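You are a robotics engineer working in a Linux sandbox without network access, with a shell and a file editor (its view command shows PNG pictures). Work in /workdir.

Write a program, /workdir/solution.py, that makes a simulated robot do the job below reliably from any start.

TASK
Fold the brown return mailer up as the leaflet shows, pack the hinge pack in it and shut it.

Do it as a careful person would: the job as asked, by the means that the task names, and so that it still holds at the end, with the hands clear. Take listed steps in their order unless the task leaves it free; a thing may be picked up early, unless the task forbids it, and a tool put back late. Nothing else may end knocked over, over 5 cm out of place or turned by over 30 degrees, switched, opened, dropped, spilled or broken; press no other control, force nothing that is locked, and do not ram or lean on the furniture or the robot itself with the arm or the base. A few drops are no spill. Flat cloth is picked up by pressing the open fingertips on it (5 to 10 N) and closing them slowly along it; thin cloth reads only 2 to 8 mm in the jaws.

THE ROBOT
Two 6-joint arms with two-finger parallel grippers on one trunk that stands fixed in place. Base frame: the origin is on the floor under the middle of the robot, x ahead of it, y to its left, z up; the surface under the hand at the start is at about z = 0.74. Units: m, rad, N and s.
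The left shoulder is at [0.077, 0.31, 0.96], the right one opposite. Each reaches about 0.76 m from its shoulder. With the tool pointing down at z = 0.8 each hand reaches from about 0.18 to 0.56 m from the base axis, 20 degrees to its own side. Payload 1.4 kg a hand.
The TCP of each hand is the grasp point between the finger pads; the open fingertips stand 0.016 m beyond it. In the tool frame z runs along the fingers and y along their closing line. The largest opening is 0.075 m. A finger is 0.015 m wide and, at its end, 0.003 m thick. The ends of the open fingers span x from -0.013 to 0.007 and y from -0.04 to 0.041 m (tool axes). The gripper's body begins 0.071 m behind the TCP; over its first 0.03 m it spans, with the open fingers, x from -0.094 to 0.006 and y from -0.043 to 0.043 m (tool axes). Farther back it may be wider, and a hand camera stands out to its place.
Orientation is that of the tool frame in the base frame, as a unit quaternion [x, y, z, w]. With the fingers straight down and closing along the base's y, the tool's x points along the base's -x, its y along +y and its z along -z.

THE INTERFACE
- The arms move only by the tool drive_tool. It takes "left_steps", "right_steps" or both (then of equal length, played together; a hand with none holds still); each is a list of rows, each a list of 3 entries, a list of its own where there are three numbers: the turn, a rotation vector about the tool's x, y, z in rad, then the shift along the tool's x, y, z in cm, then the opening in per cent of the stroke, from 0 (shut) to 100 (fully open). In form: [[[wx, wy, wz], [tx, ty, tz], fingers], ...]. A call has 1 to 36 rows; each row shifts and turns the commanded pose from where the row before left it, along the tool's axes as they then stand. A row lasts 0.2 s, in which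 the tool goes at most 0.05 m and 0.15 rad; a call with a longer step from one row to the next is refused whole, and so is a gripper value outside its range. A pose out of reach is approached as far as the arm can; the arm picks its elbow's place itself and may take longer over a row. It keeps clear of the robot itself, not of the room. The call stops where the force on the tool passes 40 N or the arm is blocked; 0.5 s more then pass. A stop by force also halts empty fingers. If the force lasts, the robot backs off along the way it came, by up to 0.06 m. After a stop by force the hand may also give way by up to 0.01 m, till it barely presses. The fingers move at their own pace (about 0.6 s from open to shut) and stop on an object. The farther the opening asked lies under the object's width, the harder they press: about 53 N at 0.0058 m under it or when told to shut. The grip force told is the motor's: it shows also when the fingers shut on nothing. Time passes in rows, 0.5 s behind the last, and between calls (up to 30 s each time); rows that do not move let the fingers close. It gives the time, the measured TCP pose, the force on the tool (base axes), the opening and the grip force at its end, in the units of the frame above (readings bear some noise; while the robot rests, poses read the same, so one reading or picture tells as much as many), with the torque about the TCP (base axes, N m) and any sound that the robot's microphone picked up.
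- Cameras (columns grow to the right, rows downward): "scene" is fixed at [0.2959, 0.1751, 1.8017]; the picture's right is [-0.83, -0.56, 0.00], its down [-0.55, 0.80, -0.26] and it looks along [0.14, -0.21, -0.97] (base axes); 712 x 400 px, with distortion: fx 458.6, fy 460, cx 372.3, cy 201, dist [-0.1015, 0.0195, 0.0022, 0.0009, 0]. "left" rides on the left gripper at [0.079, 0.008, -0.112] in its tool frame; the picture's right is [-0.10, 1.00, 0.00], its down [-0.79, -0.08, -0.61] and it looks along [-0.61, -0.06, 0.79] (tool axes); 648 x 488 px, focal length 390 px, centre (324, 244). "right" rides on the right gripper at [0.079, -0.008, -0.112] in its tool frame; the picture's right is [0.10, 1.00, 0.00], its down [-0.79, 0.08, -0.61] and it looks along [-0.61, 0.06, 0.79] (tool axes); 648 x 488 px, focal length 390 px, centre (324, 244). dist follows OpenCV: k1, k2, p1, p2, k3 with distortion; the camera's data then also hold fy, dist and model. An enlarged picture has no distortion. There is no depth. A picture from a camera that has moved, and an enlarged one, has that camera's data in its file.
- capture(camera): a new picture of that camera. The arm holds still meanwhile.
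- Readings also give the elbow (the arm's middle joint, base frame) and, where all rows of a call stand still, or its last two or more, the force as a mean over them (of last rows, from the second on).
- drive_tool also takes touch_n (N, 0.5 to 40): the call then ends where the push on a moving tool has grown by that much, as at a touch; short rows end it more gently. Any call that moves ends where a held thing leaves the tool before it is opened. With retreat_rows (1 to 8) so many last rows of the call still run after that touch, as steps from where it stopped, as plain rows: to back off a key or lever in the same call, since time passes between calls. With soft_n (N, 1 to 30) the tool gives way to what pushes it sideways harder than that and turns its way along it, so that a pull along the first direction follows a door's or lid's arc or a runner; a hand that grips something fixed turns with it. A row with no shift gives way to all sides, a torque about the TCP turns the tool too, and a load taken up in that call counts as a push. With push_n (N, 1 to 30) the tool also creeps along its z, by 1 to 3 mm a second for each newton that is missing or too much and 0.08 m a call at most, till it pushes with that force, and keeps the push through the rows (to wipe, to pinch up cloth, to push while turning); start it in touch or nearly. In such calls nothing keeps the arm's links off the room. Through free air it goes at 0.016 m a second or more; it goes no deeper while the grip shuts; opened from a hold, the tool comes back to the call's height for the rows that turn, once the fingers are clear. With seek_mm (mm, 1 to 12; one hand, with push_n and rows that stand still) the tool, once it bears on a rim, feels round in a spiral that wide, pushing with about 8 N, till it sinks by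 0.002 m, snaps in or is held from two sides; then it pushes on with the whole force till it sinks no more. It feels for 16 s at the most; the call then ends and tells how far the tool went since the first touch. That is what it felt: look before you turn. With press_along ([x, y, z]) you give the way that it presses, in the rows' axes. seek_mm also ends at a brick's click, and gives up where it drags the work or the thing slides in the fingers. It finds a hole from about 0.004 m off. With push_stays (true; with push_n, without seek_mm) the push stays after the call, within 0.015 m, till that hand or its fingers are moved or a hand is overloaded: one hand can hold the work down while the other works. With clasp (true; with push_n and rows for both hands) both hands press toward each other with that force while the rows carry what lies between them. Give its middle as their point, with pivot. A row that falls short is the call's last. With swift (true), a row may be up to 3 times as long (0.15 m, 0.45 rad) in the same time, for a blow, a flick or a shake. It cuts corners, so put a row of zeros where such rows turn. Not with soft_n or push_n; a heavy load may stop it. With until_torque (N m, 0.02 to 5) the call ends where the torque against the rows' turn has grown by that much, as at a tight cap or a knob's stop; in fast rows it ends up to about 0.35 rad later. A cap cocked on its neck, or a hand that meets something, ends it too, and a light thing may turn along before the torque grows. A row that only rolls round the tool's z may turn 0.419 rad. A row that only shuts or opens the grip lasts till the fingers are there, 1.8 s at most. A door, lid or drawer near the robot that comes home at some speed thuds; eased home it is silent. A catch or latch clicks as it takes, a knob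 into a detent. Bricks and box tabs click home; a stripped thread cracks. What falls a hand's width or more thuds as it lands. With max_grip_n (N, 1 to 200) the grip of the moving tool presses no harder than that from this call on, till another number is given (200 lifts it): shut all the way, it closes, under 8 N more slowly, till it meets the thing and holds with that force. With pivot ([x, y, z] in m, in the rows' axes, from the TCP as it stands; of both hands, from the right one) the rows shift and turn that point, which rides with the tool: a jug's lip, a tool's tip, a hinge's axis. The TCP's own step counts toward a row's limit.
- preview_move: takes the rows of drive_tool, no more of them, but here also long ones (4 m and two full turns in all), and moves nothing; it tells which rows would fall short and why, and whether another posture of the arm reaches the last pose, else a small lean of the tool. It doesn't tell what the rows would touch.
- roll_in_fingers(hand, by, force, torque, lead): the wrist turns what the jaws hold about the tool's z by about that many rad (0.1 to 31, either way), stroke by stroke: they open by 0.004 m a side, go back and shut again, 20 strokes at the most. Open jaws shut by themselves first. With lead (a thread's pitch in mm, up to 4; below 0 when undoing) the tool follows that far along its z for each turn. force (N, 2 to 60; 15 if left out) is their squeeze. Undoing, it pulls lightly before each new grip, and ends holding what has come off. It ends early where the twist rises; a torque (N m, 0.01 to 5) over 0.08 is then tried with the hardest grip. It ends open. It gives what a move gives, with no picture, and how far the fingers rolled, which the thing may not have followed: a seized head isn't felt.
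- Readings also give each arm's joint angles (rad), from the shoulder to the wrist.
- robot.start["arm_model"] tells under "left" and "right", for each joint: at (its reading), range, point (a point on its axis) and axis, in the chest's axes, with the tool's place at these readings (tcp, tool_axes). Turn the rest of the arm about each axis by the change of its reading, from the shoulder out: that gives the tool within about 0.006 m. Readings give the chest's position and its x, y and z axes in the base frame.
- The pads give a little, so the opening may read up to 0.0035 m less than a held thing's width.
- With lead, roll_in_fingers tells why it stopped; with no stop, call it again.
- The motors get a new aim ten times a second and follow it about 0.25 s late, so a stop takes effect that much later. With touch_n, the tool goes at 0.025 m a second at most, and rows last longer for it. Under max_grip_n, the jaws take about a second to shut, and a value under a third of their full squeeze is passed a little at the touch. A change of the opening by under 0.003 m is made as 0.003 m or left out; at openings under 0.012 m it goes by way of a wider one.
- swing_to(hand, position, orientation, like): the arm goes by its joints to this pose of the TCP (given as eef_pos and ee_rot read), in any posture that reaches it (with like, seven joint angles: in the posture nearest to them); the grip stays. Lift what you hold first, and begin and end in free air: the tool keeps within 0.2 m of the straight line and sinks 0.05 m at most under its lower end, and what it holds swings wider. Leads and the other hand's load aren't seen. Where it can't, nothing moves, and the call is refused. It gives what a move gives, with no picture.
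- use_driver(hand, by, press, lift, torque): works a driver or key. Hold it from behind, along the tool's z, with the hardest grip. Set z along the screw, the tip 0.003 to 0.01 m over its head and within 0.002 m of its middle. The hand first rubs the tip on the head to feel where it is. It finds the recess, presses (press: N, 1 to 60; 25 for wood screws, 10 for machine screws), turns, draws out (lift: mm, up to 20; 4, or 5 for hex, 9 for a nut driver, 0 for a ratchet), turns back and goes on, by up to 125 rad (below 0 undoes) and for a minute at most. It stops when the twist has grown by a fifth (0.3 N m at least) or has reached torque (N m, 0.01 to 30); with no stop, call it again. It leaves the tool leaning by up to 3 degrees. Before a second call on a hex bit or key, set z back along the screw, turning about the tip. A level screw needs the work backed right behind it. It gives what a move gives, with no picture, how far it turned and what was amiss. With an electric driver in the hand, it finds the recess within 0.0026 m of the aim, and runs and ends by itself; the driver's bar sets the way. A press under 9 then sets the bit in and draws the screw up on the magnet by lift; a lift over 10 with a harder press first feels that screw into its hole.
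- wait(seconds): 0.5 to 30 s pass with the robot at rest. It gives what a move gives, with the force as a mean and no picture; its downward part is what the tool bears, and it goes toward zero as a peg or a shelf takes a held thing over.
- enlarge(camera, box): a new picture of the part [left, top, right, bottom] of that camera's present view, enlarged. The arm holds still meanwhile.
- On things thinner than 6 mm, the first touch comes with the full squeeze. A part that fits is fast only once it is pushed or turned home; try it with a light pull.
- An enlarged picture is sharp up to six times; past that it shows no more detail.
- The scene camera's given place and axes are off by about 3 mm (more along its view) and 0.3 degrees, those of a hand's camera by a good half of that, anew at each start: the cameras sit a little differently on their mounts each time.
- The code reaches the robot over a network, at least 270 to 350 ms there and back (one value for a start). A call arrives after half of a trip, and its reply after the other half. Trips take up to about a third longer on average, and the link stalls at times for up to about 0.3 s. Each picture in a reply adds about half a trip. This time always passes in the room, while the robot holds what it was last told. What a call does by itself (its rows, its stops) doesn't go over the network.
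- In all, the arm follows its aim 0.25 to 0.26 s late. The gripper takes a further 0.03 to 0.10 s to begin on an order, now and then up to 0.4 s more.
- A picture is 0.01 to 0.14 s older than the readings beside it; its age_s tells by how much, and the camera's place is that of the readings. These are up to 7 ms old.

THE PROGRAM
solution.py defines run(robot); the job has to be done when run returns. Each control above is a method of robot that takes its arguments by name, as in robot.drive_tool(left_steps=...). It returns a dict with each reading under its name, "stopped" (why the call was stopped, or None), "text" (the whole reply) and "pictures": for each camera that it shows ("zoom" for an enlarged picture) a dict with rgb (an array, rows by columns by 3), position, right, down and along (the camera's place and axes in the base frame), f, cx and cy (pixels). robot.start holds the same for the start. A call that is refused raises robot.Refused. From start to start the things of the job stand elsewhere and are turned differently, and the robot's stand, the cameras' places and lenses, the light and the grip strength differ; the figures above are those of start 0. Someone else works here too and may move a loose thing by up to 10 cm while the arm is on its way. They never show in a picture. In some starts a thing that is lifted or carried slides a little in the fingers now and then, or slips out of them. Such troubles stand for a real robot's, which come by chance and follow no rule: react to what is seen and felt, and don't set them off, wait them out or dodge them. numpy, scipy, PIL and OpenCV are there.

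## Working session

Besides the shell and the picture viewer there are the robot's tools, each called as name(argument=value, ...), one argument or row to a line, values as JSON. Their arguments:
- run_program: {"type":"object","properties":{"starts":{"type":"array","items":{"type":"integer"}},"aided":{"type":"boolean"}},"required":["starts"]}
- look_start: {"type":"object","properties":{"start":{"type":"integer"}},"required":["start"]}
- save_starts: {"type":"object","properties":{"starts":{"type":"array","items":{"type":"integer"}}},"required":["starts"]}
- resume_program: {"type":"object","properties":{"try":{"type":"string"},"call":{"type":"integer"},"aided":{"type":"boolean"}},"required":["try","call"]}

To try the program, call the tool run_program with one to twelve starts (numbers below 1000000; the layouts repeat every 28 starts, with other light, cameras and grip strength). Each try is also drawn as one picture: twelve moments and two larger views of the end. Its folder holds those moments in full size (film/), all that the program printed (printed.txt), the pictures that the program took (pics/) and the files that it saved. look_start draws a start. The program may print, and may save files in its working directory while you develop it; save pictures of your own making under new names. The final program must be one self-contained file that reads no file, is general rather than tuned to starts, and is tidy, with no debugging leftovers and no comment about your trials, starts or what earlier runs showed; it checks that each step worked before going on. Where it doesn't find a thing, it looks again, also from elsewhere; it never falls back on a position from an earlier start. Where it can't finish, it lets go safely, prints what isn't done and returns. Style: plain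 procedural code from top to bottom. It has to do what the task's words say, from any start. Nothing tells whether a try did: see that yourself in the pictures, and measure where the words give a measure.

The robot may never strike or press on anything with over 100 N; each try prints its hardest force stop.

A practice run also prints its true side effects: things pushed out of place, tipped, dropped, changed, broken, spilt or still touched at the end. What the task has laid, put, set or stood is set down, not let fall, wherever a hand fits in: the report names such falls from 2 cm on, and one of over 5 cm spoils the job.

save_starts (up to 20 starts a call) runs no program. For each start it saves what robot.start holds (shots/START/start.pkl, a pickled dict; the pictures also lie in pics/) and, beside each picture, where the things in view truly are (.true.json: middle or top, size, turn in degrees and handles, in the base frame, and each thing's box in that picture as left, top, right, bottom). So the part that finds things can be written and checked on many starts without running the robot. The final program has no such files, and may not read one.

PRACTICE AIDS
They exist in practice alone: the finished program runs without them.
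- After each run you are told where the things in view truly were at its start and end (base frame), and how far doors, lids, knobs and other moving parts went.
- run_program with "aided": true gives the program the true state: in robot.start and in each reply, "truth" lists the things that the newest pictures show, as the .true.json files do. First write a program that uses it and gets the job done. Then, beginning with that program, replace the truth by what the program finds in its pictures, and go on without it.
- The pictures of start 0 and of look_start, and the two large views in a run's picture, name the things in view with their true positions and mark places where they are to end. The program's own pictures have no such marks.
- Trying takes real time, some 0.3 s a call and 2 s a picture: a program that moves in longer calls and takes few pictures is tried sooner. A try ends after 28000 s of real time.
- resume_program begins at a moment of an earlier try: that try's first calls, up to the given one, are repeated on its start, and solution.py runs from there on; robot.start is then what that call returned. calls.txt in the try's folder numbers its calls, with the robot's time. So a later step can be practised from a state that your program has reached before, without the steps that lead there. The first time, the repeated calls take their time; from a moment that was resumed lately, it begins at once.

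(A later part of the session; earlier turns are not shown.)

```bash
cd /workdir; cat w/src/b_see.py
```

```text
# ---------------------------------------------------------------- the things' shapes

def mailer_panels():
    """For each panel: its parent, a point and the direction of its crease, and its outline in the flat blank."""
    panels = {"base": (None, None, None, [(-93, -54), (93, -54), (93, 54), (-93, 54)]),
              "front": ("base", (0, -54), (-1, 0), [(-90.5, -54), (-90.5, -107), (90.5, -107), (90.5, -54)]),
              "back": ("base", (0, 54), (1, 0), [(-90.5, 54), (90.5, 54), (90.5, 107), (-90.5, 107)]),
              "lid": ("back", (0, 107.1), (1, 0), [(-83, 107), (83, 107), (83, 212), (-83, 212)]),
              "flap": ("lid", (0, 211.5), (1, 0), [(-78, 212), (78, 212), (78, 239), (72, 254), (56, 260.6),
                                                   (-56, 260.6), (-72, 254), (-78, 239)])}
    ear = [(90.5, 57), (138, 57), (140.5, 60), (140.5, 88), (116, 103), (90.5, 105)]
    wing = [(83, 110.5), (96, 114), (108, 124), (119, 139), (127, 153.5), (127, 191), (83, 206)]
    for hand, side in SIDE.items():
        for name, parent, x, outline in (
                ("front ear", "front", 90, [(x, -y) for x, y in ear]), ("back ear", "back", 90, ear), ("wing", "lid", 82, wing),
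                ("outer", "base", 93.3, [(93.3, -55.8), (146.3, -55.8), (146.3, 55.8), (93.3, 55.8)]),
                ("top", hand + " outer", 146.3, [(146.3, -51.5), (153.3, -51.3), (153.3, 51.3), (146.3, 51.5)]),
                ("inner", hand + " top", 153.3, [(153.3, -51.3), (205.2, -48.6), (205.2, 48.6), (153.3, 51.3)])):
            panels[hand + " " + name] = parent, (-side * x, 0), (0, side), [(-side * x, y) for x, y in outline]
    return panels


MAILER = SimpleNamespace(panels=mailer_panels(), thickness=CARD)
PACK = SimpleNamespace(panels={"pack": (None, None, None, [(-50, -26), (50, -26), (50, 26), (-50, 26)])}, thickness=0.026)


def placed(shape, x, y, yaw):
    return SimpleNamespace(shape=shape, origin=vec(x, y, TABLE), axes=turn(UP, yaw), angles={})


def yaw_of(thing):
    return azimuth(thing.axes[:, 0])


def spot(thing, x, y, z=0.0):
    """The place of a point given in mm in a thing's frame."""
    return thing.origin + thing.axes @ vec(x, y, z) / 1000


def corners(thing):
    """The corners of each panel, on both of its faces."""
    frames, found = {}, {}
    for name, (parent, point, axis, outline) in thing.shape.panels.items():
        R, p = frames.get(parent, (thing.axes, thing.origin))
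        if name in thing.angles:
            hinge, Q = vec(*point, CARD * 500) / 1000, turn(vec(*axis, 0), thing.angles[name])
            R, p = R @ Q, p + R @ (hinge - Q @ hinge)
        frames[name] = R, p
        found[name] = p + vec(*[(x / 1000, y / 1000, z) for z in (0, thing.shape.thickness) for x, y in outline]) @ R.T
    return found


def nudged(thing, change, loose=()):
    """A copy of a thing, shifted (m), turned (rad) and with its loose creases bent (degrees) by a list of numbers."""
    angles = {**thing.angles, **{name: thing.angles.get(name, 0) + more for name, more in zip(loose, change[6:])}}
    return SimpleNamespace(shape=thing.shape, origin=thing.origin + change[:3], axes=rot(change[3:6]) @ thing.axes, angles=angles)


# ---------------------------------------------------------------- seeing

def view_of(bot, camera, picture):
    """A picture's redness and yellowness, which tell card, wood and grey apart in any light, and where it was taken from."""
    logs = np.log(cv2.GaussianBlur(picture["rgb"].astype(np.float32), (0, 0), 1.0) + 4)
    view = SimpleNamespace(camera=camera, red=logs[..., 0] - logs[..., 1], yellow=logs[..., 0] - logs[..., 2], burnt=logs[..., 0] > np.log(255),
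                           f=picture["f"], centre=vec(picture["cx"], picture["cy"]), place=vec(*picture["position"]),
                           axes=np.stack([picture["right"], picture["down"], picture["along"]], 1))
    if camera in SIDE:
        p, R = read_pose(bot, camera)
        view.joints, view.place, view.axes = joints(bot, camera), R.T @ (view.place - p), R.T @ view.axes
    return view


def lens(view, offset, mount):
    """A view's calibrated projection: from places to pixels and depths."""
    p, R = true_pose(view.camera, view.joints, offset[view.camera]) if view.camera in SIDE else (np.zeros(3), np.eye(3))
    place, axes = p + R @ (view.place + mount[view.camera][:3]), R @ rot(mount[view.camera][3:]) @ view.axes

    def project(points):
        seen = (points - place) @ axes
        return view.centre + view.f * seen[..., :2] / np.maximum(seen[..., 2:], 0.01), seen[..., 2]
    return project


def scene_view(bot, centre, radius):
    """An enlarged picture of what lies within a radius of a place."""
    pixel, depth = lens(bot.scene, bot.offset, bot.mount)(centre)
    low, high = (np.clip(pixel + sign * radius * bot.scene.f / depth, 0, bot.scene.red.shape[::-1]) for sign in (-1, 1))
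    return view_of(bot, "scene", bot.robot.enlarge(camera="scene", box=[int(n) for n in (*low, *high)])["pictures"]["zoom"])


def hand_view(bot, hand):
    return view_of(bot, hand, bot.robot.capture(camera=hand)["pictures"][hand])


def sampled(image, pixels):
    return map_coordinates(image, [pixels[..., 1] - 0.5, pixels[..., 0] - 0.5], order=1, cval=np.nan)


def main_tint(red, yellow):
    """Redness and yellowness of what most of some pixels show."""
    near = np.abs(yellow - np.nanpercentile(yellow, 55)) < 0.06
    return np.median(red[near]), np.median(yellow[near])


def silhouette(view, project, thing):
    """The pixels that a thing covers, and each panel's outline as numbers of its corners."""
    mask, outlines, first = np.zeros(view.red.shape, np.uint8), [], 0
    for name, points in corners(thing).items():
        pixels, depth = project(points)
        if depth.min() > 0.02:
            hull = cv2.convexHull(pixels.astype(np.float32), returnPoints=False)[:, 0]
            cv2.fillConvexPoly(mask, np.int32((pixels[hull] - 0.5) * 16), 1, shift=4)
            outlines.append((name, first + hull))
        first += len(points)
    return mask, outlines


def likeness(view, mask, shape):
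    """For each pixel 1 where it has the shape's colour, 0 on the table, and no number on anything else."""
    away = cv2.distanceTransform(1 - mask, cv2.DIST_L2, 3)
    around = (away > 6) & (away < 70)
    if min(around.sum(), mask.sum()) < 100:
        return np.full(mask.shape, np.nan)
    red, yellow = main_tint(view.red[around], view.yellow[around])
    if shape is PACK:
        return np.clip((yellow - view.yellow) / 0.2, 0, 1)
    if view.burnt[around].mean() > 0.3:
        red, yellow = main_tint(view.red[mask > 0], view.yellow[mask > 0]) - vec(0.06, 0.1)
    foreign = ((view.yellow < yellow - 0.12) & ~view.burnt) | (cv2.blur(view.red, (5, 5)) > red + 0.125)
    return np.where(cv2.dilate(np.uint8(foreign), np.ones((5, 5))), np.nan, np.clip((view.red - red) / 0.056, -0.3, 1.5))


def find_edges(view, project, thing, reach):
    """Looks for the thing's silhouette within some metres of where it should be."""
    mask, outlines = silhouette(view, project, thing)
    points = np.concatenate(list(corners(thing).values()))
    pixels, depth = project(points)
    samples = [(a, b, t, name) for name, hull in outlines for a, b in zip(hull, np.roll(hull, -1))
               for count in [int(min(np.linalg.norm(points[b] - points[a]) / 0.005, np.linalg.norm(pixels[b] - pixels[a]) / 4))]
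               for t in (np.arange(count) + 0.5) / max(count, 1)]
    a, b, t, names = (np.array(column) for column in zip(*samples or [(0, 1, 0.5, "")]))
    at, deep = project(points[a] + (points[b] - points[a]) * t[:, None])
    normal = (pixels[b] - pixels[a])[:, ::-1] * vec(1, -1)
    normal /= np.linalg.norm(normal, axis=1, keepdims=True)
    across = lambda image, steps: sampled(image, at[:, None] + steps[:, None] * normal[:, None])
    free = across(mask.astype(np.float32), vec(1.5, 3, 6)).sum(1) < 0.3
    span = max(3, int(reach * view.f / max(np.median(deep), 0.1)))
    steps = np.arange(-span - 4, span + 4.1, 0.5)
    profile = across(likeness(view, mask, thing.shape), steps)
    drop = sum(profile[:, 8 - k:len(steps) - 8 - k] - profile[:, 8 + k:len(steps) - 8 + k] for k in (2, 4, 6, 8)) / 4
    best = (np.nan_to_num(drop) - 0.15 * np.abs(steps[8:-8]) / span).argmax(1)
    hit = free & (np.nan_to_num(drop[np.arange(len(best)), best]) > 0.4)
    return SimpleNamespace(a=a[hit], b=b[hit], t=t[hit, None], normal=normal[hit], names=names[hit],
                           pixels=(at + steps[8:-8][best, None] * normal)[hit],
                           in_sight=names[free & np.isfinite(drop[:, 2 * span])])


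def misfit(project, points, edges):
    """How many pixels a thing's outline lies off the edges that were found."""
    pixels = project(points[edges.a] + (points[edges.b] - points[edges.a]) * edges.t)[0]
    return ((pixels - edges.pixels) * edges.normal).sum(1)


def solve(residuals, x, spread, scale):
    """Robust least squares over numbers that are expected near zero; gives them and their uncertainty."""
    for _ in range(5):
        r = residuals(x)
        J = np.stack([residuals(x + step) - r for step in np.diag(spread) * 0.01], 1) * 100
        weight = 0.15 / (1 + (r / scale) ** 2)
        covariance = np.linalg.inv(J.T * weight @ J + np.eye(len(x)))
        x = x - spread * (covariance @ (J.T @ (weight * r) + x / spread))
    return x, spread * np.sqrt(np.diag(covariance))


def fit(bot, views, thing, spread, loose=(), reach=0.02):
    """Fits a thing's pose and its loose creases to its silhouette in some views."""
    lenses = [lens(view, bot.offset, bot.mount) for view in views]
    change = np.zeros(len(spread))

    def residuals(change):
        points = np.concatenate(list(corners(nudged(thing, change, loose)).values()))
        return np.concatenate([misfit(project, points, found) for project, found in zip(lenses, edges)])

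    for near in np.geomspace(reach, 0.003, 5):
        edges = [find_edges(view, project, nudged(thing, change, loose), near) for view, project in zip(views, lenses)]
        change, doubt = solve(residuals, change, spread, near * 350)
    agreeing = np.concatenate([found.names for found in edges])[np.abs(residuals(change)) < 3]
    in_sight = np.concatenate([found.in_sight for found in edges])
    return SimpleNamespace(thing=nudged(thing, change, loose), doubt=doubt, edges=edges, agreeing=agreeing, in_sight=in_sight,
                           share=len(agreeing) / max(len(in_sight), 1))


def roughly(bot, view, thing, loose):
    """Shifts, turns and bends a thing step by step till it covers the most of what has its colour."""
    project = lens(view, bot.offset, bot.mount)
    score = np.nan_to_num(np.clip(likeness(view, silhouette(view, project, thing)[0], thing.shape), 0, 1) - 0.5)
    covered = lambda trial: score[silhouette(view, project, trial)[0] > 0].sum()
    steps = [step for step in np.diag(np.r_[0.004, 0.004, 0, 0, 0, 0.03, [4] * len(loose)]) if step.any()]
    for size in (4, 2, 1):
        for _ in range(25):
            best = max((nudged(thing, sign * size * step, loose) for step in steps for sign in (-1, 1)), key=covered)
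            if covered(best) < covered(thing) + score.size * size * 5e-5:
                break
            thing = best
    return thing


LYING = vec(0.03, 0.03, 1e-5, 1e-5, 1e-5, 0.2)
FLOATING = vec(0.03, 0.03, 0.02, 0.08, 0.08, 0.1)
CELL = 0.004
MAP_X, MAP_Y = np.arange(0.1, 0.86, CELL), np.arange(-0.66, 0.56, CELL)


def top_view(bot, view, height):
    """Maps of how much redder and yellower than the table a view shows a level plane."""
    places = np.stack(np.broadcast_arrays(MAP_X[:, None], MAP_Y, TABLE + height), -1)
    pixels, depth = lens(view, bot.offset, bot.mount)(places)
    red, yellow = (np.where(depth > 0.02, sampled(image, pixels), np.nan) for image in (view.red, view.yellow))
    middle = (np.abs(places[..., 0] - 0.52) < 0.2) & (np.abs(places[..., 1] + 0.12) < 0.35)
    tint = main_tint(red[middle], yellow[middle])
    return red - tint[0], yellow - tint[1]


def search(score, shape, band, yaws):
    """The pose at which a flat shape covers the most of a map's score, and a band round it the least."""
    half = int(np.abs([panel[3][i] for panel in shape.panels.values() for i in range(len(panel[3]))]).max() / 1000 / CELL * 1.15) + band
    padded, best = np.pad(np.float32(score), half), (-np.inf, None)
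    for yaw in yaws:
        inside = np.zeros((2 * half + 1,) * 2, np.uint8)
        for points in corners(placed(shape, 0, 0, yaw)).values():
            cv2.fillConvexPoly(inside, cv2.convexHull(np.int32(np.round(points[:, 1::-1] / CELL) + half)), 1)
        around = cv2.dilate(inside, np.ones((2 * band + 1,) * 2)) - inside
        _, value, _, (j, i) = cv2.minMaxLoc(cv2.matchTemplate(padded, np.float32(inside / inside.sum() - around / around.sum()), cv2.TM_CCORR))
        if value > best[0]:
            best = value, placed(shape, MAP_X[i], MAP_Y[j], yaw)
    return best


def is_wood(red, yellow):
    return (red > -0.055) & (red < 0.028) & (yellow > -0.13) & (yellow < 0.09)


def is_card(red, yellow):
    return (red >= 0.028) & (red < 0.09) & (yellow > 0.04)


def spot_blank(bot, view):
    red, yellow = top_view(bot, view, CARD)
    value, blank = search(1.0 * (red >= 0.028) - is_wood(red, yellow), MAILER, 5, range(0, 360, 4))
    return blank if value > 0.8 else None


def spot_pack(bot, view):
    """The pack is a patch of white with a blue stripe, with the table all round it."""
    red, yellow = top_view(bot, view, PACK.thickness * 0.8)
    blue = cv2.boxFilter(np.float32(yellow < -0.42), -1, (21, 21))
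    score = np.where(yellow < -0.12, np.where(blue > 0.02, 1.0, 0.3), np.isnan(yellow) * 0.3)
    value, pack = search(score, PACK, 5, range(0, 180, 6))
    return pack if value > 0.55 else None
```

```bash
cd /workdir; cat w/src/c_find.py w/src/d_push.py
```

```text
def apart(thing, other):
    """How far a thing's middle or its ends lie from those of another."""
    return max(np.linalg.norm(spot(thing, x, 0) - spot(other, x, 0)) for x in (-50, 50))


def lookouts(hand, target, count, height):
    """Poses above some height, as unlike each other as may be, from which a hand's camera sees a place."""
    poses = []
    for lean, toward, fin, distance in product((0, 20, 40, 55), range(0, 360, 45), range(0, 360, 30), (0.24, 0.32, 0.4)):
        R = finned(leaning(lean * heading(toward)), heading(fin))
        p = target - R @ (CAMERA + distance * vec(-0.45, 0, 0.89))
        parts = p + np.array([TIP, CAMERA * 1.25, KNUCKLE, WRIST]) @ R.T
        clear = parts[:, 2].min() > TABLE + height and parts[:, 0].max() < 0.6 and (parts[:, 1] * SIDE[hand]).min() > -0.2
        if clear and margin(hand, parts[0], R) > 0.2:
            poses.append((inverse(hand, p, R)[0], parts[0], R))
    chosen = poses[:1]
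    while 0 < len(chosen) < count:
        chosen.append(max(poses, key=lambda pose: min(np.linalg.norm(pose[0] - other[0]) for other in chosen)))
    return [pose[1:] for pose in chosen]


def hand_views(bot, hand, target, count, height):
    views = []
    for P, R in lookouts(hand, target, count, height):
        move(bot, hand, swung(bot, hand, goal(bot, hand, P, R, 0)))
        views.append(hand_view(bot, hand))
    park(bot, hand)
    return views


def discover(bot, spotter, name):
    """Searches the table for a thing, from above and then with the hands' cameras."""
    view = scene_view(bot, vec(0.5, -0.05, TABLE), 0.5)
    thing = spotter(bot, view)
    for hand in sorted(bot.parked):
        for view in hand_views(bot, hand, vec(0.52, 0.1 * SIDE[hand], TABLE), 3, 0.22) if thing is None else ():
            thing = thing or spotter(bot, view)
    if thing is None:
        raise Trouble(f"the {name} can't be seen")
    return thing


def locate(bot, thing, *loose):
    """Measures a thing's pose and some of its creases, with the free hands' cameras too if the view from above won't do."""
    views = [scene_view(bot, spot(thing, 0, 40, 40), 0.3)]
    thing = roughly(bot, views[0], thing, loose)
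    for hand in sorted(bot.parked) + [None]:
        found = fit(bot, views, thing, np.r_[LYING, [10] * len(loose)], loose, 0.012)
        if found.share > 0.65 and found.doubt[:2].max() < 0.002:
            return found.thing
        views += hand_views(bot, hand, spot(thing, 0, 0, 30), 1, 0.24) if hand else []
    raise Trouble("what is seen doesn't match the expected shape")


def look(bot, *loose):
    bot.box = locate(bot, bot.box, *loose)
    return bot.box


def adjust(bot, rounds):
    """Solves for the arms' offsets and the cameras' mounts that best explain all views of the lying blank."""
    def unpack(x):
        return dict(zip(SIDE, x[:24].reshape(2, 12))), dict(zip((*SIDE, "scene"), x[24:42].reshape(3, 6)))

    def residuals(x):
        offset, mount = unpack(x)
        return 0.3 * np.concatenate([misfit(lens(view, offset, mount), points, edges)
                                     for (blank, sights), change in zip(rounds, x[42:].reshape(-1, 6))
                                     for points in [np.concatenate(list(corners(nudged(blank, change)).values()))]
                                     for view, edges in sights])

    spread = np.r_[np.repeat([0.03, 0.03, 0.005, 0.012] * 2 + [0.002, 0.0035] * 2 + [0.004, 0.005], 3), np.tile(LYING, len(rounds))]
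    x = np.zeros(len(spread))
    for scale in (10, 1):
        x = solve(residuals, x, spread, scale)[0]
    bot.offset, bot.mount = unpack(x)
    return nudged(rounds[-1][0], x[-6:])


def calibrate(bot, count, height):
    """Learns how the arms and the cameras stand off their readings, from pictures of the blank."""
    blank = look(bot)
    views = [view for hand in SIDE for view in hand_views(bot, hand, spot(blank, 0, 40), count, height)]
    if apart(look(bot), blank) > 0.002:
        raise Trouble("the blank has been moved")
    views.append(scene_view(bot, spot(blank, 0, 40, 40), 0.3))
    for reach in (0.04, 0.02, 0.01):
        fits = [fit(bot, [view], bot.box, FLOATING, reach=reach) for view in views]
        sights = [(view, found.edges[0]) for view, found in zip(views, fits) if found.share > 0.65 and len(found.agreeing) > 40]
        if any(sum(view.camera == hand for view, _ in sights) < 2 for hand in SIDE):
            raise Trouble("the hands' cameras don't make out the blank")
        bot.box = adjust(bot, bot.rounds + [(blank, sights)])
    bot.rounds.append((blank, sights))


def survey(bot):
    """Finds the table's front, right and left rim, and what stands at its back."""
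    red, yellow = top_view(bot, scene_view(bot, vec(0.5, -0.05, TABLE), 0.6), 0)
    wood, card, grey = is_wood(red, yellow), is_card(red, yellow), yellow <= -0.13
    top = 1.0 * wood - (np.isfinite(red) & ~wood & ~card & ~grey)
    beside = top[np.abs(MAP_X - 0.55) < 0.25].sum(0) < 5
    right, left = MAP_Y[beside & (MAP_Y < -0.4)].max(initial=-0.6), MAP_Y[beside & (MAP_Y > 0.15)].min(initial=0.45)
    before = top[:, (MAP_Y > right + 0.02) & (MAP_Y < left - 0.02)].sum(1) < 0
    bot.rim = MAP_X[before & (MAP_X < 0.35)].max(initial=0.15), right, left
    places = MAP_X[:, None] + 1j * MAP_Y
    taken = grey & (places.real > 0.63) & (inland(bot, places) > 0.02) & (off_pack(bot.pack, places) > 0.035)
    bot.room = cv2.distanceTransform(1 - cv2.morphologyEx(np.uint8(taken), cv2.MORPH_OPEN, np.ones((4, 4))), cv2.DIST_L2, 5) * CELL


def planar(point):
    """Places on the table are x + iy."""
    return point[..., 0] + 1j * point[..., 1]


def spatial(place, height):
    return vec(place.real, place.imag, TABLE + height)


def inland(bot, places):
    front, right, left = bot.rim
    return np.minimum(places.real - front, np.minimum(places.imag - right, left - places.imag))


def room_at(bot, places):
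    return map_coordinates(bot.room, [(places.real - MAP_X[0]) / CELL, (places.imag - MAP_Y[0]) / CELL], order=0, mode="nearest")


def off_pack(pack, places):
    local = (places - planar(pack.origin)) / planar(pack.axes[:, 0])
    return np.hypot(np.maximum(np.abs(local.real) - 0.05, 0), np.maximum(np.abs(local.imag) - 0.026, 0))


# ---------------------------------------------------------------- sliding the flat blank into place

CENTROID, GYRATION = 0.0535j, 0.15
OUTLINE = np.array([complex(side * x, y) / 1000 for side in (1, -1) for x, y in (
    (30, -107), (91, -107), (140, -88), (205, -49), (205, 0), (205, 49), (140, 88), (127, 153), (127, 191), (78, 245), (40, 261))])
FIRST_STAND = placed(MAILER, 0.385, -0.165, 180)


def all_strokes():
    """Pushes on the blank's rim, in its frame: how it turns and shifts during each, and the fingertip's track."""
    rim = [(35 - 107j, 1j), (70 - 107j, 1j), (105 - 104j, -0.08 + 1j), (140.5 - 78j, -1), (184 - 50j, 1j), (207 - 30j, -1),
           (207, -1), (207 + 30j, -1), (184 + 50j, -1j), (140.5 + 78j, -1), (115 + 133j, -0.8 + 0.6j), (127 + 172j, -1),
           (108 + 197j, -0.32 - 0.95j), (78 + 232j, -1), (40 + 260.6j, -1j), (8 + 260.6j, -1j)]
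    rim = np.r_[rim, -np.conj(rim)]
    strokes = []
    for (place, inward), slant, length in product(rim, (-0.3, 0, 0.3), np.geomspace(0.008, 0.18, 12)):
        place, push = place / 1000, inward * np.exp(1j * slant)
        spin = (np.conj(place - CENTROID) * push).imag / GYRATION ** 2 + 1e-6
        turns = np.exp(1j * spin * np.linspace(0, length / abs(push + 1j * spin * (place - CENTROID)), 5))
        shifts = (CENTROID + 1j * push / spin) * (1 - turns)
        strokes.append((turns, shifts, np.r_[place - 0.02 * inward, shifts + turns * place]))
    return [np.array(column) for column in zip(*strokes)]


TURNS, SHIFTS, TRACKS = all_strokes()


def way_left(origin, facing):
    """How far the blank lies from where the folding begins."""
    wanted = planar(FIRST_STAND.axes[:, 0])
    off = origin + facing * CENTROID - planar(FIRST_STAND.origin) - wanted * CENTROID
    return np.sqrt(off.real ** 2 + (0.4 * off.imag) ** 2 + (0.16 * np.angle(facing / wanted)) ** 2)


def outcomes(bot, origin, facing):
    """Where each stroke takes the blank, and the way left after it; endless for the strokes that aren't safe."""
    tracks, origins, facings = origin + facing * TRACKS, origin + facing * SHIFTS, facing * TURNS
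    reach = np.min([np.abs(tracks - planar(shoulder)).max(1) for shoulder in SHOULDER.values()], 0)
    middles = inland(bot, origins + facings * CENTROID)
    safe = ((reach < 0.6) & (tracks.real.min(1) > 0.235) & (inland(bot, tracks).min(1) > 0.02) & (middles.min(1) > min(0.075, middles[0, 0] - 0.001))
            & (room_at(bot, tracks).min(1) > 0.08) & (off_pack(bot.pack, tracks).min(1) > 0.06))
    outlines = origins[safe, :, None] + facings[safe, :, None] * OUTLINE
    clear = np.minimum(room_at(bot, outlines), off_pack(bot.pack, outlines)).min(2)
    safe[safe] = clear.min(1) > np.minimum(0.025, clear[:, 0] - 0.002)
    return origins[:, -1], facings[:, -1], np.where(safe, way_left(origins[:, -1], facings[:, -1]), np.inf)


def best_stroke(bot, origin, facing):
    """The track of the stroke that does best together with the next one."""
    origins, facings, left = outcomes(bot, origin, facing)
    order = np.argsort(left)[:np.isfinite(left).sum()]
    if not len(order):
        raise Trouble("the blank can't be pushed from anywhere")
    after = lambda i: min(left[i], outcomes(bot, origins[i], facings[i])[2].min() + 0.003) + 0.25 * left[i]
    return origin + facing * TRACKS[min(np.r_[order[:25], order[25::12]], key=after)]


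def stroke_axes(hand, track):
    """Tool axes with which the fingertip slides along a track without digging in, and how far below the table to aim."""
    way, outward = unit(spatial(track[-1], 0) - spatial(track[1], 0)), azimuth(spatial(track[3], 0) - SHOULDER[hand])
    choices = []
    for lean, fin in product((0, 10, 20, 30), range(-90, 91, 30)):
        R = finned(leaning(-lean * heading(outward)), heading(outward + fin))
        ends = [spatial(place, 0.04) for place in (track[0], track[-1])]
        rises = [(J / STIFFNESS @ J.T)[2] * 1000 for P in ends for J in [jacobian(hand, inverse(hand, P - R @ TIP, R)[0])[:3]]]
        give = min(rise[2] - 1.1 * rise @ way for rise in rises)
        cramped = sum(max(0, 0.15 - margin(hand, P, R)) for P in ends)
        choices.append((min(give, 1.5) - 20 * cramped - 0.015 * lean - 0.001 * abs(fin), R, np.clip(0.003 * give, 0.004, 0.008)))
    return max(choices, key=lambda choice: choice[0])[1:]


def slide_blank(bot):
    for _ in range(20):
        box = look(bot)
        origin, facing = planar(box.origin), planar(box.axes[:, 0])
        if way_left(origin, facing) < 0.012:
            return
        track = best_stroke(bot, origin, facing)
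        hand = min(SIDE, key=lambda hand: np.abs(track - planar(SHOULDER[hand])).max())
        R, depth = stroke_axes(hand, track)
        at = lambda place, height: goal(bot, hand, spatial(place, height), R, 0)
        move(bot, hand, swung(bot, hand, at(track[0], 0.06)) + [at(track[0], 0.012)])
        with suppress(Trouble):
            move(bot, hand, [at(track[0], height) for height in (0.005, 0, -depth / 2)])
            move(bot, hand, [at(place, -depth) for place in (*track, track[-1])], step=0.015)
        move(bot, hand, [slack(bot, hand, height * UP) for height in (0.012, 0.06)], step=0.015)
        park(bot, hand)
        bot.box = discover(bot, spot_blank, "blank")
    raise Trouble("the blank doesn't come to its place")


# ---------------------------------------------------------------- the hinge pack

SIDE_STAND = placed(MAILER, 0.413, 0, -90)


def pack_grip(pack, fin, lean, tilt=0.0):
    """Fingertips' place and tool axes across the pack's width; the hand leans along the pack and tilts about its length."""
    along = pack.axes[:, 0] * fin
    return pack.origin + 0.011 * UP, turn(along, tilt) @ finned(leaning(-lean * along), along)


def best_transfer(pack, target):
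    """The best way to take the pack and lay it on a target, as its merit, the hand and both poses; None if out of reach."""
    choices = []
    for hand, fin, lean in product(SIDE, (1, -1), (0, -15, 15, 30)):
        room = lambda P, R: min(margin(hand, P, R), margin(hand, P + 0.07 * UP, R), 0.2)
        tilt = max((0, -6, 6, -12, 12), key=lambda tilt: room(*pack_grip(pack, fin, lean, tilt)) - 0.005 * abs(tilt))
        take = pack_grip(pack, fin, lean, tilt)
        for put in (pack_grip(target, fin, lean), pack_grip(target, -fin, lean)):
            if min(room(*take), room(*put)) > 0.02:
                merit = min(room(*take), room(*put)) - 0.005 * abs(tilt) - 0.001 * abs(lean) + 0.02 * take[1][:, 1] @ put[1][:, 1]
                choices.append((merit, hand, take, put))
    return max(choices, key=lambda choice: choice[0], default=None)


def bed(box):
    """Where the pack is to lie in the box."""
    return placed(PACK, *spot(box, 0, -3)[:2], yaw_of(box))


def find_pack(bot):
    pack = discover(bot, spot_pack, "hinge pack")
    bot.pack = fit(bot, [scene_view(bot, pack.origin, 0.12)], pack, LYING, reach=0.012).thing
    return bot.pack


def take_pack(bot, target):
    """Lifts the pack; gives the hand, and the pose in which it lays the pack on the target."""
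    for _ in range(4):
        transfer = best_transfer(bot.pack, target)
        if transfer is None:
            raise Trouble("the hinge pack lies out of reach")
        _, hand, (P, R), put = transfer
        move(bot, hand, swung(bot, hand, goal(bot, hand, P - 0.07 * R[:, 2], R, STROKE)))
        found = fit(bot, [hand_view(bot, hand)], bot.pack, LYING, reach=0.015)
        if found.share < 0.5:
            park(bot, hand)
            find_pack(bot)
            continue
        shift, bot.pack = apart(found.thing, bot.pack), found.thing
        if shift < 0.004:
            come_to(bot, hand, P - 0.025 * R[:, 2], R, STROKE, np.zeros(3))
            move(bot, hand, [shifted(bot, hand, 0.025 * R[:, 2])] + [shifted(bot, hand, 0.025 * R[:, 2], 0)] * 6, step=0.012, max_grip_n=25)
            move(bot, hand, [goal(bot, hand, P - 0.03 * R[:, 2] + 0.01 * UP, R)], step=0.02)
            check_pack(bot, hand)
            return hand, *put
    raise Trouble("the hinge pack isn't where it was seen")


def check_pack(bot, hand):
    if not 0.045 < gap(bot, hand) < 0.058:
        raise Trouble("the hinge pack isn't in the jaws")


def lay_pack(bot, hand, P, R, height):
    """From that height over P, sets the pack down and lets go."""
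    settle(bot, hand, P + height * UP, R)
    check_pack(bot, hand)
    move(bot, hand, [shifted(bot, hand, -(height + 0.002) * UP)] * 2, step=0.012)
    move(bot, hand, [shifted(bot, hand, opening=0.06)] * 3 + [shifted(bot, hand, 0.075 * UP)], step=0.02, max_grip_n=200)


def hook_pack(bot):
    """Draws the pack nearer with the shut fingers behind its far side."""
    pack = bot.pack
    hand = min(SIDE, key=lambda hand: np.linalg.norm(pack.origin - SHOULDER[hand]))
    outward = unit(flat(pack.origin - SHOULDER[hand]))
    across = max((sign * pack.axes[:, i] for i in (0, 1) for sign in (1, -1)), key=lambda axis: axis @ outward)
    along = pack.axes[:, 0] * np.sign(pack.axes[:, 0] @ outward)
    edge = pack.origin + (0.05 * across if abs(across @ along) > 0.5 else 0.026 * across - 0.022 * along)
    for lean, fin in product((35, 45, 52, 58, 64), (1, -1)):
        R = finned(leaning(-lean * outward), fin * np.cross(UP, across))
        P = edge + 0.015 * UP + outward * (0.006 + 0.011 * sin(lean) / cos(lean))
        if min(margin(hand, P + height * UP, R) for height in (0, 0.035)) > 0.04:
            at = lambda back, height: goal(bot, hand, P - back * across + height * UP, R, 0)
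            move(bot, hand, swung(bot, hand, at(0.1, 0.07)) + [at(0, 0.035)], step=0.03)
            with suppress(Trouble):
                trace(bot, {hand: [(P + height * UP, R, 0) for height in (0.024, 0.012, 0)]})
                move(bot, hand, [at(0.1, 0.002)], step=0.012)
            move(bot, hand, [slack(bot, hand, 0.05 * UP)])
            park(bot, hand)
            return
    raise Trouble("the hinge pack lies out of reach")


def out_of_the_way(pack):
    """Whether the pack lies outside what the blank and the hands sweep, and within reach."""
    clear = off_pack(pack, planar(SIDE_STAND.origin)) > 0.228 and pack.origin[0] > 0.5 and pack.origin[1] > 0.08
    return clear and best_transfer(pack, bed(SIDE_STAND)) is not None


def resting_places(bot):
    """Free places out of the way, the nearest to the pack first."""
    outline = np.concatenate([planar(points) for points in corners(bot.box).values()])
    places = []
    for angle, radius, yaw in product(range(20, 71, 5), (0.27, 0.285, 0.3), range(-90, 90, 30)):
        place = placed(PACK, *(SIDE_STAND.origin + radius * heading(angle))[:2], yaw)
        ends = planar(corners(place)["pack"])
        if (inland(bot, ends).min() > 0.012 and room_at(bot, ends).min() > 0.04 and off_pack(place, outline).min() > 0.025
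                and off_pack(place, planar(SIDE_STAND.origin)) > 0.238):
            places.append(place)
    return sorted(filter(out_of_the_way, places), key=lambda place: apart(place, bot.pack))


def set_pack_aside(bot, needed=True):
    for _ in range(5):
        pack = find_pack(bot)
        if out_of_the_way(pack):
            return
        if best_transfer(pack, bed(SIDE_STAND)) is None:
            hook_pack(bot)
            continue
        transfers = [(transfer[0] + best_transfer(place, bed(SIDE_STAND))[0] + min(0.1, room_at(bot, planar(place.origin)[None])[0]), place)
                     for place in resting_places(bot) for transfer in [best_transfer(pack, place)] if transfer]
        if not transfers:
            break
        hand, P, R = take_pack(bot, max(transfers, key=lambda transfer: transfer[0])[1])
        move(bot, hand, swung(bot, hand, goal(bot, hand, P + 0.035 * UP, R)), step=0.025)
        lay_pack(bot, hand, P, R, 0.035)
        park(bot, hand)
    if needed:
        raise Trouble("no room is found for the hinge pack")
```

```bash
cd /workdir; cat w/src/e_fold.py
```

```text
# ---------------------------------------------------------------- holding and moving the box

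def outward(box, hand):
    """The way from the box's middle to its end that faces this hand."""
    return -SIDE[hand] * box.axes[:, 0]


def crease_moment(length, angle, rest=0.0):
    """What a crease of some length resists with while it is being bent to an angle."""
    return CREASE * length * np.radians(max(0, angle - max(rest, 0.55 * (angle - 8))))


def check_card(bot, hand):
    if not 0.0012 < gap(bot, hand) < 0.008:
        raise Trouble("the card isn't in the jaws")


def pinch(bot, hand, P, R, opening, *detour):
    come_to(bot, hand, P, R, opening, *detour)
    move(bot, hand, [shifted(bot, hand, opening=0)] * 3, max_grip_n=200)
    check_card(bot, hand)


def let_go(bot, hand):
    move(bot, hand, [slack(bot, hand), slack(bot, hand, opening=gap(bot, hand) + 0.025), slack(bot, hand), slack(bot, hand)], max_grip_n=200)
    withdraw(bot, hand, 0.06)
    park(bot, hand)


def partway(box, stand, part):
    origin = box.origin + part * (stand.origin - box.origin)
    return SimpleNamespace(shape=box.shape, origin=origin, angles=box.angles,
                           axes=turn(UP, part * wrapped(yaw_of(stand) - yaw_of(box))) @ box.axes)


def carry(bot, hand, stand, lift=0.008):
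    """Draws the held box over the table to another stand."""
    (p, R), box = bot.aim[hand], bot.box
    stages = [(partway(box, stand, part), lift) for part in np.linspace(0, 1, 6)] + [(stand, 0)]
    move(bot, hand, [(stage.origin + Q @ (p - box.origin) + height * UP, Q @ R, None)
                     for stage, height in stages for Q in [stage.axes @ box.axes.T]], step=0.025, swing=0.1)
    bot.box = partway(box, stand, 1)
    check_card(bot, hand)


def front_grip(box, hand, angle):
    """Fingertips' place and tool axes that pinch the front wall from above, when it stands at an angle."""
    out, Q = outward(box, hand), turn(-box.axes[:, 0], angle - 90)
    return spot(box, 0, -54, 1.4) + 0.052 * out + 0.0226 * Q @ UP, Q @ finned(leaning(32 * out), -out)


def take_front(bot, box, hand):
    P, R = front_grip(box, hand, box.angles["front"])
    pinch(bot, hand, P, R, 0.034, 0.05 * UP - 0.05 * R[:, 2], -0.05 * R[:, 2])


def bring_to(bot, stand, *loose):
    """Sees that the box is at a stand, and takes it there by its front wall if it isn't."""
    for _ in range(5):
        box = look(bot, *loose)
        if np.linalg.norm(box.origin - stand.origin) < 0.014 and abs(wrapped(yaw_of(box) - yaw_of(stand))) < 5:
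            return box
        room = lambda hand, part: min(margin(hand, *front_grip(partway(box, stand, t), hand, box.angles["front"])) for t in np.linspace(0, part, 4))
        choices = [(part, room(hand, part), hand) for hand in SIDE for part in (1, 0.75, 0.5, 0.25) if room(hand, part) > 0.02]
        if not choices:
            break
        part, _, hand = max(choices)
        take_front(bot, box, hand)
        carry(bot, hand, partway(box, stand, part), 0.004)
        let_go(bot, hand)
    raise Trouble("the box doesn't come to its place")


# ---------------------------------------------------------------- the front and the back wall

BACK_STAND = placed(MAILER, 0.39, -0.01, 165)
HANDOVER_STAND = placed(MAILER, 0.41, 0, -115)
CATCH_X = 72
FIRST_SET = 22


def low_grip(box, base, wall, depth=30):
    """Fingertips' place and tool axes that hold the front wall at an angle, with the base raised about the back crease."""
    ex, ey, _ = box.axes.T
    out = lambda angle: -ey * cos(angle) + UP * sin(angle)
    return spot(box, CATCH_X, 54, 1.4) + 0.108 * out(base) + (53 - depth) / 1000 * out(base + wall), finned(-out(base + wall), -ex)


def scoop(bot, box, y, z):
    """The aim that brings the open left hand's lower fingertip to a place before the front wall."""
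    R = low_grip(box, 0, 28)[1]
    return goal(bot, "left", spot(box, CATCH_X, y, z), R, 0.045, point=fingertip(R, -UP, 0.045))


def slip_under(bot, box):
    move(bot, "left", [scoop(bot, box, -125, 6)], step=0.01)
    R = where(bot, "left")[1]
    height = (where(bot, "left", fingertip(R, -UP, 0.045))[0][2] - TABLE) * 1000
    move(bot, "left", [scoop(bot, box, -93, 11.5 - height)], step=0.01)


def beneath(bot, box, angle, depth, opening, load=0.0):
    """The aim that lays the left hand's lower fingertip against the front wall's underside."""
    P, R = low_grip(box, 0, angle, depth)[0], low_grip(box, 0, max(28, angle - 5))[1]
    normal = box.axes[:, 1] * sin(angle) + UP * cos(angle)
    return goal(bot, "left", P - normal * CARD / 2, R, opening, normal * load, point=fingertip(R, -UP, opening))


def raise_edge(bot, box):
    """The right hand stands on the base and rolls the front wall's edge off the table; the left slips under it and bends it up."""
    ex, ey, _ = box.axes.T
    span, push, upright = 0.069, -24 * UP, finned(-UP, -ex)
    rolled = lambda degrees: turn(-ex, degrees) @ upright
    inner, outer = lambda opening: fingertip(upright, ey, opening), lambda opening: fingertip(upright, -ey, opening)
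    over = lambda y, z: goal(bot, "right", spot(box, -45, y, z), rolled(-11), span, point=outer(span))

    drive(bot, {"right": swung(bot, "right", over(-120, 50)) + [over(-120, 12)],
                "left": swung(bot, "left", scoop(bot, box, -165, 70)) + [scoop(bot, box, -150, 14)]}, max_grip_n=200)
    move(bot, "right", [over(-120, -4)] * 2, step=0.006)
    move(bot, "right", [over(-91, (where(bot, "right", outer(span))[0][2] - TABLE) * 1000 - 3)] * 2, step=0.006)
    edge, level = where(bot, "right", outer(span))[0], -2
    for _ in range(3):
        R = rolled(level)
        move(bot, "right", [goal(bot, "right", edge + R @ (TIP - outer(span)), R, span, push)] * 3, step=0.008, swing=0.06)
        asked, level = level, np.degrees(np.arcsin(-np.sign(upright[:, 1] @ ey) * where(bot, "right")[1][2, 1]))
        if abs(asked - level) < 1.5:
            break
    R, bearing = rolled(level), inner(span * 0.4)
    stand = where(bot, "right", inner(span))[0] + R @ (bearing - inner(span))
    move(bot, "right", [goal(bot, "right", stand, R, 0.04, push, point=bearing)] * 7, max_grip_n=14)
    bite = gap(bot, "right")
    stand = where(bot, "right", inner(bite))[0]
    box.origin = box.origin + ey * ((where(bot, "right", outer(bite))[0] - spot(box, 0, -107)) @ ey)
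    for more in (0, 5, 10):
        move(bot, "right", [goal(bot, "right", stand, rolled(level + more), 0.04, push, point=inner(bite))] * 2, swing=0.02)
        if gap(bot, "right") < max(0.05, bite - 0.006):
            raise Trouble("the front wall's edge slipped")
    slip_under(bot, box)
    move(bot, "right", [goal(bot, "right", stand, rolled(level + 10), STROKE, push * 0.6, point=inner(STROKE))] * 2, max_grip_n=200)
    move(bot, "left", [beneath(bot, box, angle, 14, 0.045, angle / 9) for angle in (18, 26, 35, 45, 52, 52, 52, 52)], step=0.008)
    move(bot, "left", [beneath(bot, box, angle, 14, 0.045) for angle in (38, 22)], step=0.008)


def catch_front(bot, box):
    """The left hand pinches the front wall, which it raises first if it still lies flat."""
    if "front" in box.angles:
        move(bot, "left", swung(bot, "left", scoop(bot, box, -165, 70)) + [scoop(bot, box, -150, 14)], max_grip_n=200)
        slip_under(bot, box)
    else:
        raise_edge(bot, box)
    move(bot, "left", [beneath(bot, box, 18, 30, 0.045), beneath(bot, box, 24, 32, 0.045)], step=0.008)
    move(bot, "left", [beneath(bot, box, 28, 31, opening) for opening in (0.04, 0.03, 0.02, 0.01, 0, 0, 0, 0)])
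    if "right" not in bot.parked:
        move(bot, "right", [slack(bot, "right"), slack(bot, "right", 0.08 * UP, 0)])
        park(bot, "right")
    check_card(bot, "left")
    box.angles["front"] = FIRST_SET


def crease_back(bot, box):
    """The right hand pins the back wall and the left swings the base up about its crease."""
    ex, ey, _ = box.axes.T
    P, R = spot(box, 20, 76, 3), finned(leaning(45 * ey), -ex)
    come_to(bot, "right", P + 0.012 * UP, R, 0, 0.01 * UP - 0.05 * R[:, 2])
    move(bot, "right", [goal(bot, "right", P, R, force=-UP * force) for force in (4.5, 18)], step=0.012)

    def raised(angle, load):
        along, normal = ey * cos(angle) - UP * sin(angle), ey * sin(angle) + UP * cos(angle)
        force = normal * crease_moment(0.182, angle) / 0.13 + along * 4 * sin(angle) ** 2
        return goal(bot, "left", *low_grip(box, angle, 28 - 28 * angle / 95), force=force * load)

    move(bot, "left", [raised(angle, 1) for angle in range(0, 97, 6)])
    box.angles["back"] = 40
    wait(bot, 10)
    move(bot, "left", [raised(angle, 0) for angle in (80, 68, 56)])
    check_card(bot, "left")
    withdraw(bot, "right", 0.06, 0.06)
    park(bot, "right")
    move(bot, "left", [raised(angle, 0) for angle in range(48, -1, -8)])


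def overbend_back(bot, box):
    """The right hand pushes the back wall far over, so that it will stand nearly upright."""
    ex, ey, _ = box.axes.T
    P, R = low_grip(box, 0, 42)
    hinge, away = spot(box, CATCH_X, -54, 1.4), heading(-90)
    move(bot, "left", [goal(bot, "left", hinge, R, force=-8 * UP + 3 * ey, moment=-0.2 * ex, point=TIP + R.T @ (hinge - P))], step=0.01)

    def behind(angle):
        P = spot(box, 0, 54, 1.4) + 0.038 * (ey * cos(angle) + UP * sin(angle)) + 0.004 * (ey * sin(angle) - UP * cos(angle))
        return P, finned(leaning(np.interp(angle, (45, 90, 150), (66, 52, 22)) * away), -ex), None

    P, R, _ = behind(45)
    come_to(bot, "right", P + 0.02 * away, R, 0, 0.14 * away + 0.02 * UP, 0.1 * away)
    trace(bot, {"right": [behind(angle) for angle in (*range(52, 149, 8), 148, 148)]})
    wait(bot, 10)
    move(bot, "right", [goal(bot, "right", *behind(angle)) for angle in (130, 110, 90, 75)], step=0.015)
    box.angles["back"] = 72
    withdraw(bot, "right", 0.06)
    park(bot, "right")


def bend_front(bot, box, hand, P, R, angle, rest, down):
    """The aim that holds the pinched front wall at an angle and the box on the table; P, R: the grip with the wall upright."""
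    ex, hinge = box.axes[:, 0], spot(box, 0, -54, 1.4)
    hinge = hinge + ex * ((P - hinge) @ ex)
    return goal(bot, hand, hinge, turn(-ex, angle - 90) @ R, None, -UP * down, -ex * crease_moment(0.182, angle, rest), TIP + R.T @ (hinge - P))


def crease_front(bot, box):
    P, R = low_grip(box, 0, 90, 22)
    move(bot, "left", [bend_front(bot, box, "left", P, R, angle, FIRST_SET, 8) for angle in range(45, 116, 10)], step=0.01, swing=0.1)
    wait(bot, 10)
    move(bot, "left", [bend_front(bot, box, "left", P, R, angle, 90, 0) for angle in (100, 85, 70, 64)], step=0.01, swing=0.1)
    check_card(bot, "left")
    box.angles["front"] = 62


def raise_walls(bot):
    if "front" not in bot.box.angles:
        slide_blank(bot)
    if bot.box.angles.get("front", 0) <= FIRST_SET:
        catch_front(bot, look(bot, *bot.box.angles.keys() & {"back"}))
        carry(bot, "left", BACK_STAND)
        if "back" not in bot.box.angles:
            crease_back(bot, look(bot))
        for _ in range(3):
            if look(bot, "back").angles["back"] > 60:
                break
            overbend_back(bot, bot.box)
        else:
            raise Trouble("the back wall doesn't stay up")
        crease_front(bot, bot.box)
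        carry(bot, "left", HANDOVER_STAND)
        let_go(bot, "left")


# ---------------------------------------------------------------- the ears and the side walls

EAR_LEAN = {1: ((0, 45, 90, 155), (32, 33, 30, 20), (0, -15, -32, -43)), -1: ((0, 45, 90, 155), (20, 28, 28, 32), (-40, -35, -22, -6))}
# Angle of the outer wall, curl of the inner wall, dip of the fingers and their opening in mm.
SIDE_PATH = ((12, 0, 28, 0), (30, 0, 28, 0), (50, 0, 28, 0), (70, 0, 28, 15), (90, 0, 30, 40), (90, 25, 36, 50), (90, 50, 44, 56),
             (90, 75, 52, 58), (90, 100, 62, 56), (90, 125, 72, 48), (90, 145, 80, 37), (90, 162, 86, 25), (90, 180, 90, 11))


def ear_pose(box, hand, end, angle):
    """The shut fingers against the outer face of the back (1) or front (-1) ear."""
    out, ey = outward(box, hand), box.axes[:, 1]
    along, way = out * cos(angle) - end * ey * sin(angle), -out * sin(angle) - end * ey * cos(angle)
    at, outwards, backwards = EAR_LEAN[end]
    lean = np.interp(angle, at, outwards) * out + np.interp(angle, at, backwards) * ey
    return spot(box, 0, 54 * end, 20) + 0.09 * out + 0.038 * along - 0.006 * way, finned(leaning(lean), ey), 0


def fold_ear(bot, box, hand, end):
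    out = outward(box, hand)
    P, R, _ = ear_pose(box, hand, end, 0)
    come_to(bot, hand, P + box.axes[:, 1] * (0.036 if end > 0 else -0.014), R, 0, 0.05 * out + 0.06 * UP, 0.04 * out)
    trace(bot, {hand: [ear_pose(box, hand, end, angle) for angle in (*range(0, 155, 14), 155, 155)]})
    wait(bot, 6)
    move(bot, hand, [goal(bot, hand, *ear_pose(box, hand, end, angle)) for angle in (135, 110, 85, 65)], step=0.015)
    move(bot, hand, [shifted(bot, hand, 0.03 * out + 0.06 * UP)])
    box.angles[hand + (" back ear" if end > 0 else " front ear")] = 80


def right_back(bot, box, hand):
    """Pushes the back wall upright by the lid's wing."""
    out, ey = outward(box, hand), box.axes[:, 1]
    R = finned(leaning(58 * unit(out - 0.25 * ey)), ey)
    behind = lambda angle, x: goal(bot, hand, spot(box, 0, 60 + 112 * cos(angle) / sin(angle), 113.4) + x * out, R, 0)
    move(bot, hand, [behind(85, 0.16), behind(62, 0.155), behind(62, 0.108)], step=0.025)
    move(bot, hand, [behind(angle, 0.108) for angle in (80, 100, 100, 100, 100)], step=0.012)
    move(bot, hand, [behind(80, 0.108), behind(75, 0.16)], step=0.02)


def side_pose(box, hand, outer, curl, dip, opening):
    """The upper fingertip on the inner wall, which is curled over from the outer wall."""
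    out, ey = outward(box, hand), box.axes[:, 1]
    e = lambda angle: out * cos(angle) + UP * sin(angle)
    tip = (spot(box, 0, -8, 1.4) + 0.0933 * out + 0.053 * e(outer) + 0.007 * e(outer + min(curl, 90))
           + np.interp(curl, (0, 140), (0.03, 0.044)) * e(outer + curl) - 0.002 * e(outer + curl + 90))
    R = tool(-e(dip) + ey * np.interp(outer + curl, (0, 150), (0.2, 0.5)), e(90 + dip))
    return tip - e(90 + dip) * opening / 2000, R @ turn(UP, 180 * (R[:, 0] @ ey > 0)), opening / 1000


def side_grip(box, hand):
    P, R, _ = side_pose(box, hand, *SIDE_PATH[-1])
    return P + 0.005 * UP, R


def hold_by_front(bot, box, hand):
    """Holds the box down by its front wall; gives the aims that would lift the box's far end a little."""
    take_front(bot, box, hand)
    P, R = front_grip(box, hand, 90)
    rest, box.angles["front"] = box.angles["front"], 88
    move(bot, hand, [bend_front(bot, box, hand, P, R, angle, rest, down) for angle, down in ((rest, 5), (88, 12))], step=0.01, swing=0.1)
    p, eased, _ = bend_front(bot, box, hand, P, R, 64, 90, 0)
    return [bend_front(bot, box, hand, P, R, 70, 90, 3), (p + 0.035 * UP, eased, None)]


def hold_by_side(bot, box, hand):
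    """Holds the box down by its finished side wall; gives the aims that would lift the box's far end a little."""
    (P, R), inward = side_grip(box, hand), np.cross(outward(box, hand), UP)
    come_to(bot, hand, P, R, 0.034, 0.04 * UP - 0.06 * R[:, 2], -0.06 * R[:, 2])
    move(bot, hand, [shifted(bot, hand, opening=0)] * 3 + [goal(bot, hand, P, R, 0, -12 * UP, 0.5 * inward)] * 2, max_grip_n=200)
    if not 0.005 < gap(bot, hand) < 0.016:
        raise Trouble("the side wall isn't in the jaws")
    return [goal(bot, hand, P, R), goal(bot, hand, P + 0.002 * UP, turn(inward, -8) @ R)]


def roll_side(bot, box, hand, tilting):
    """While the other hand tilts the box, the fingers slip under the side wall; then they raise it and roll it over the ears."""
    holder, out = OTHER[hand], outward(box, hand)
    held = (*bot.aim[holder], None)
    P, R, _ = side_pose(box, hand, 0, 0, 28, 0)
    P = P + 0.014 * UP
    move(bot, holder, tilting)
    come_to(bot, hand, P + 0.05 * out, R, 0, 0.05 * UP)
    move(bot, hand, [goal(bot, hand, P, R), goal(bot, hand, *side_pose(box, hand, *SIDE_PATH[0]))], step=0.012)
    move(bot, holder, [tilting[0], held], step=0.012)
    trace(bot, {hand: [side_pose(box, hand, *state) for state in between(SIDE_PATH[1:-1], 2)]})


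def seat_tabs(bot, box, hand):
    """Squeezes the double wall and rocks it inward till both of its tabs have clicked into the base."""
    (P, R), inward = side_grip(box, hand), np.cross(outward(box, hand), UP)
    move(bot, hand, [goal(bot, hand, P, R, 0)] * 4, max_grip_n=200)
    P = where(bot, hand)[0]
    for angle in (0, 6, 12, 17, 22):
        if bot.clicks < 2:
            move(bot, hand, [goal(bot, hand, P, turn(inward, angle) @ R, 0, -15 * UP, inward * min(0.8, angle / 6))] * 3, max_grip_n=30)
    if bot.clicks < 2:
        raise Trouble("the side wall's tabs don't click")


def close_end(bot, hand):
    holder = OTHER[hand]
    second = holder + " inner" in bot.box.angles
    box = bring_to(bot, SIDE_STAND, *(["lid"] if second else ["back", "front"]))
    tilting = (hold_by_side if second else hold_by_front)(bot, box, holder)
    box = look(bot) if second else look(bot, "back", "front")
    for end in (1, -1):
        fold_ear(bot, box, hand, end)
    if not second:
        right_back(bot, box, hand)
    bot.clicks = 0
    roll_side(bot, box, hand, tilting)
    if second:
        let_go(bot, holder)
    seat_tabs(bot, box, hand)
    box.angles.update({name: 90 for name in box.shape.panels if name.startswith(hand) and "wing" not in name}, front=90, back=90)
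    for free in sorted(SIDE.keys() - bot.parked):
        let_go(bot, free)
```

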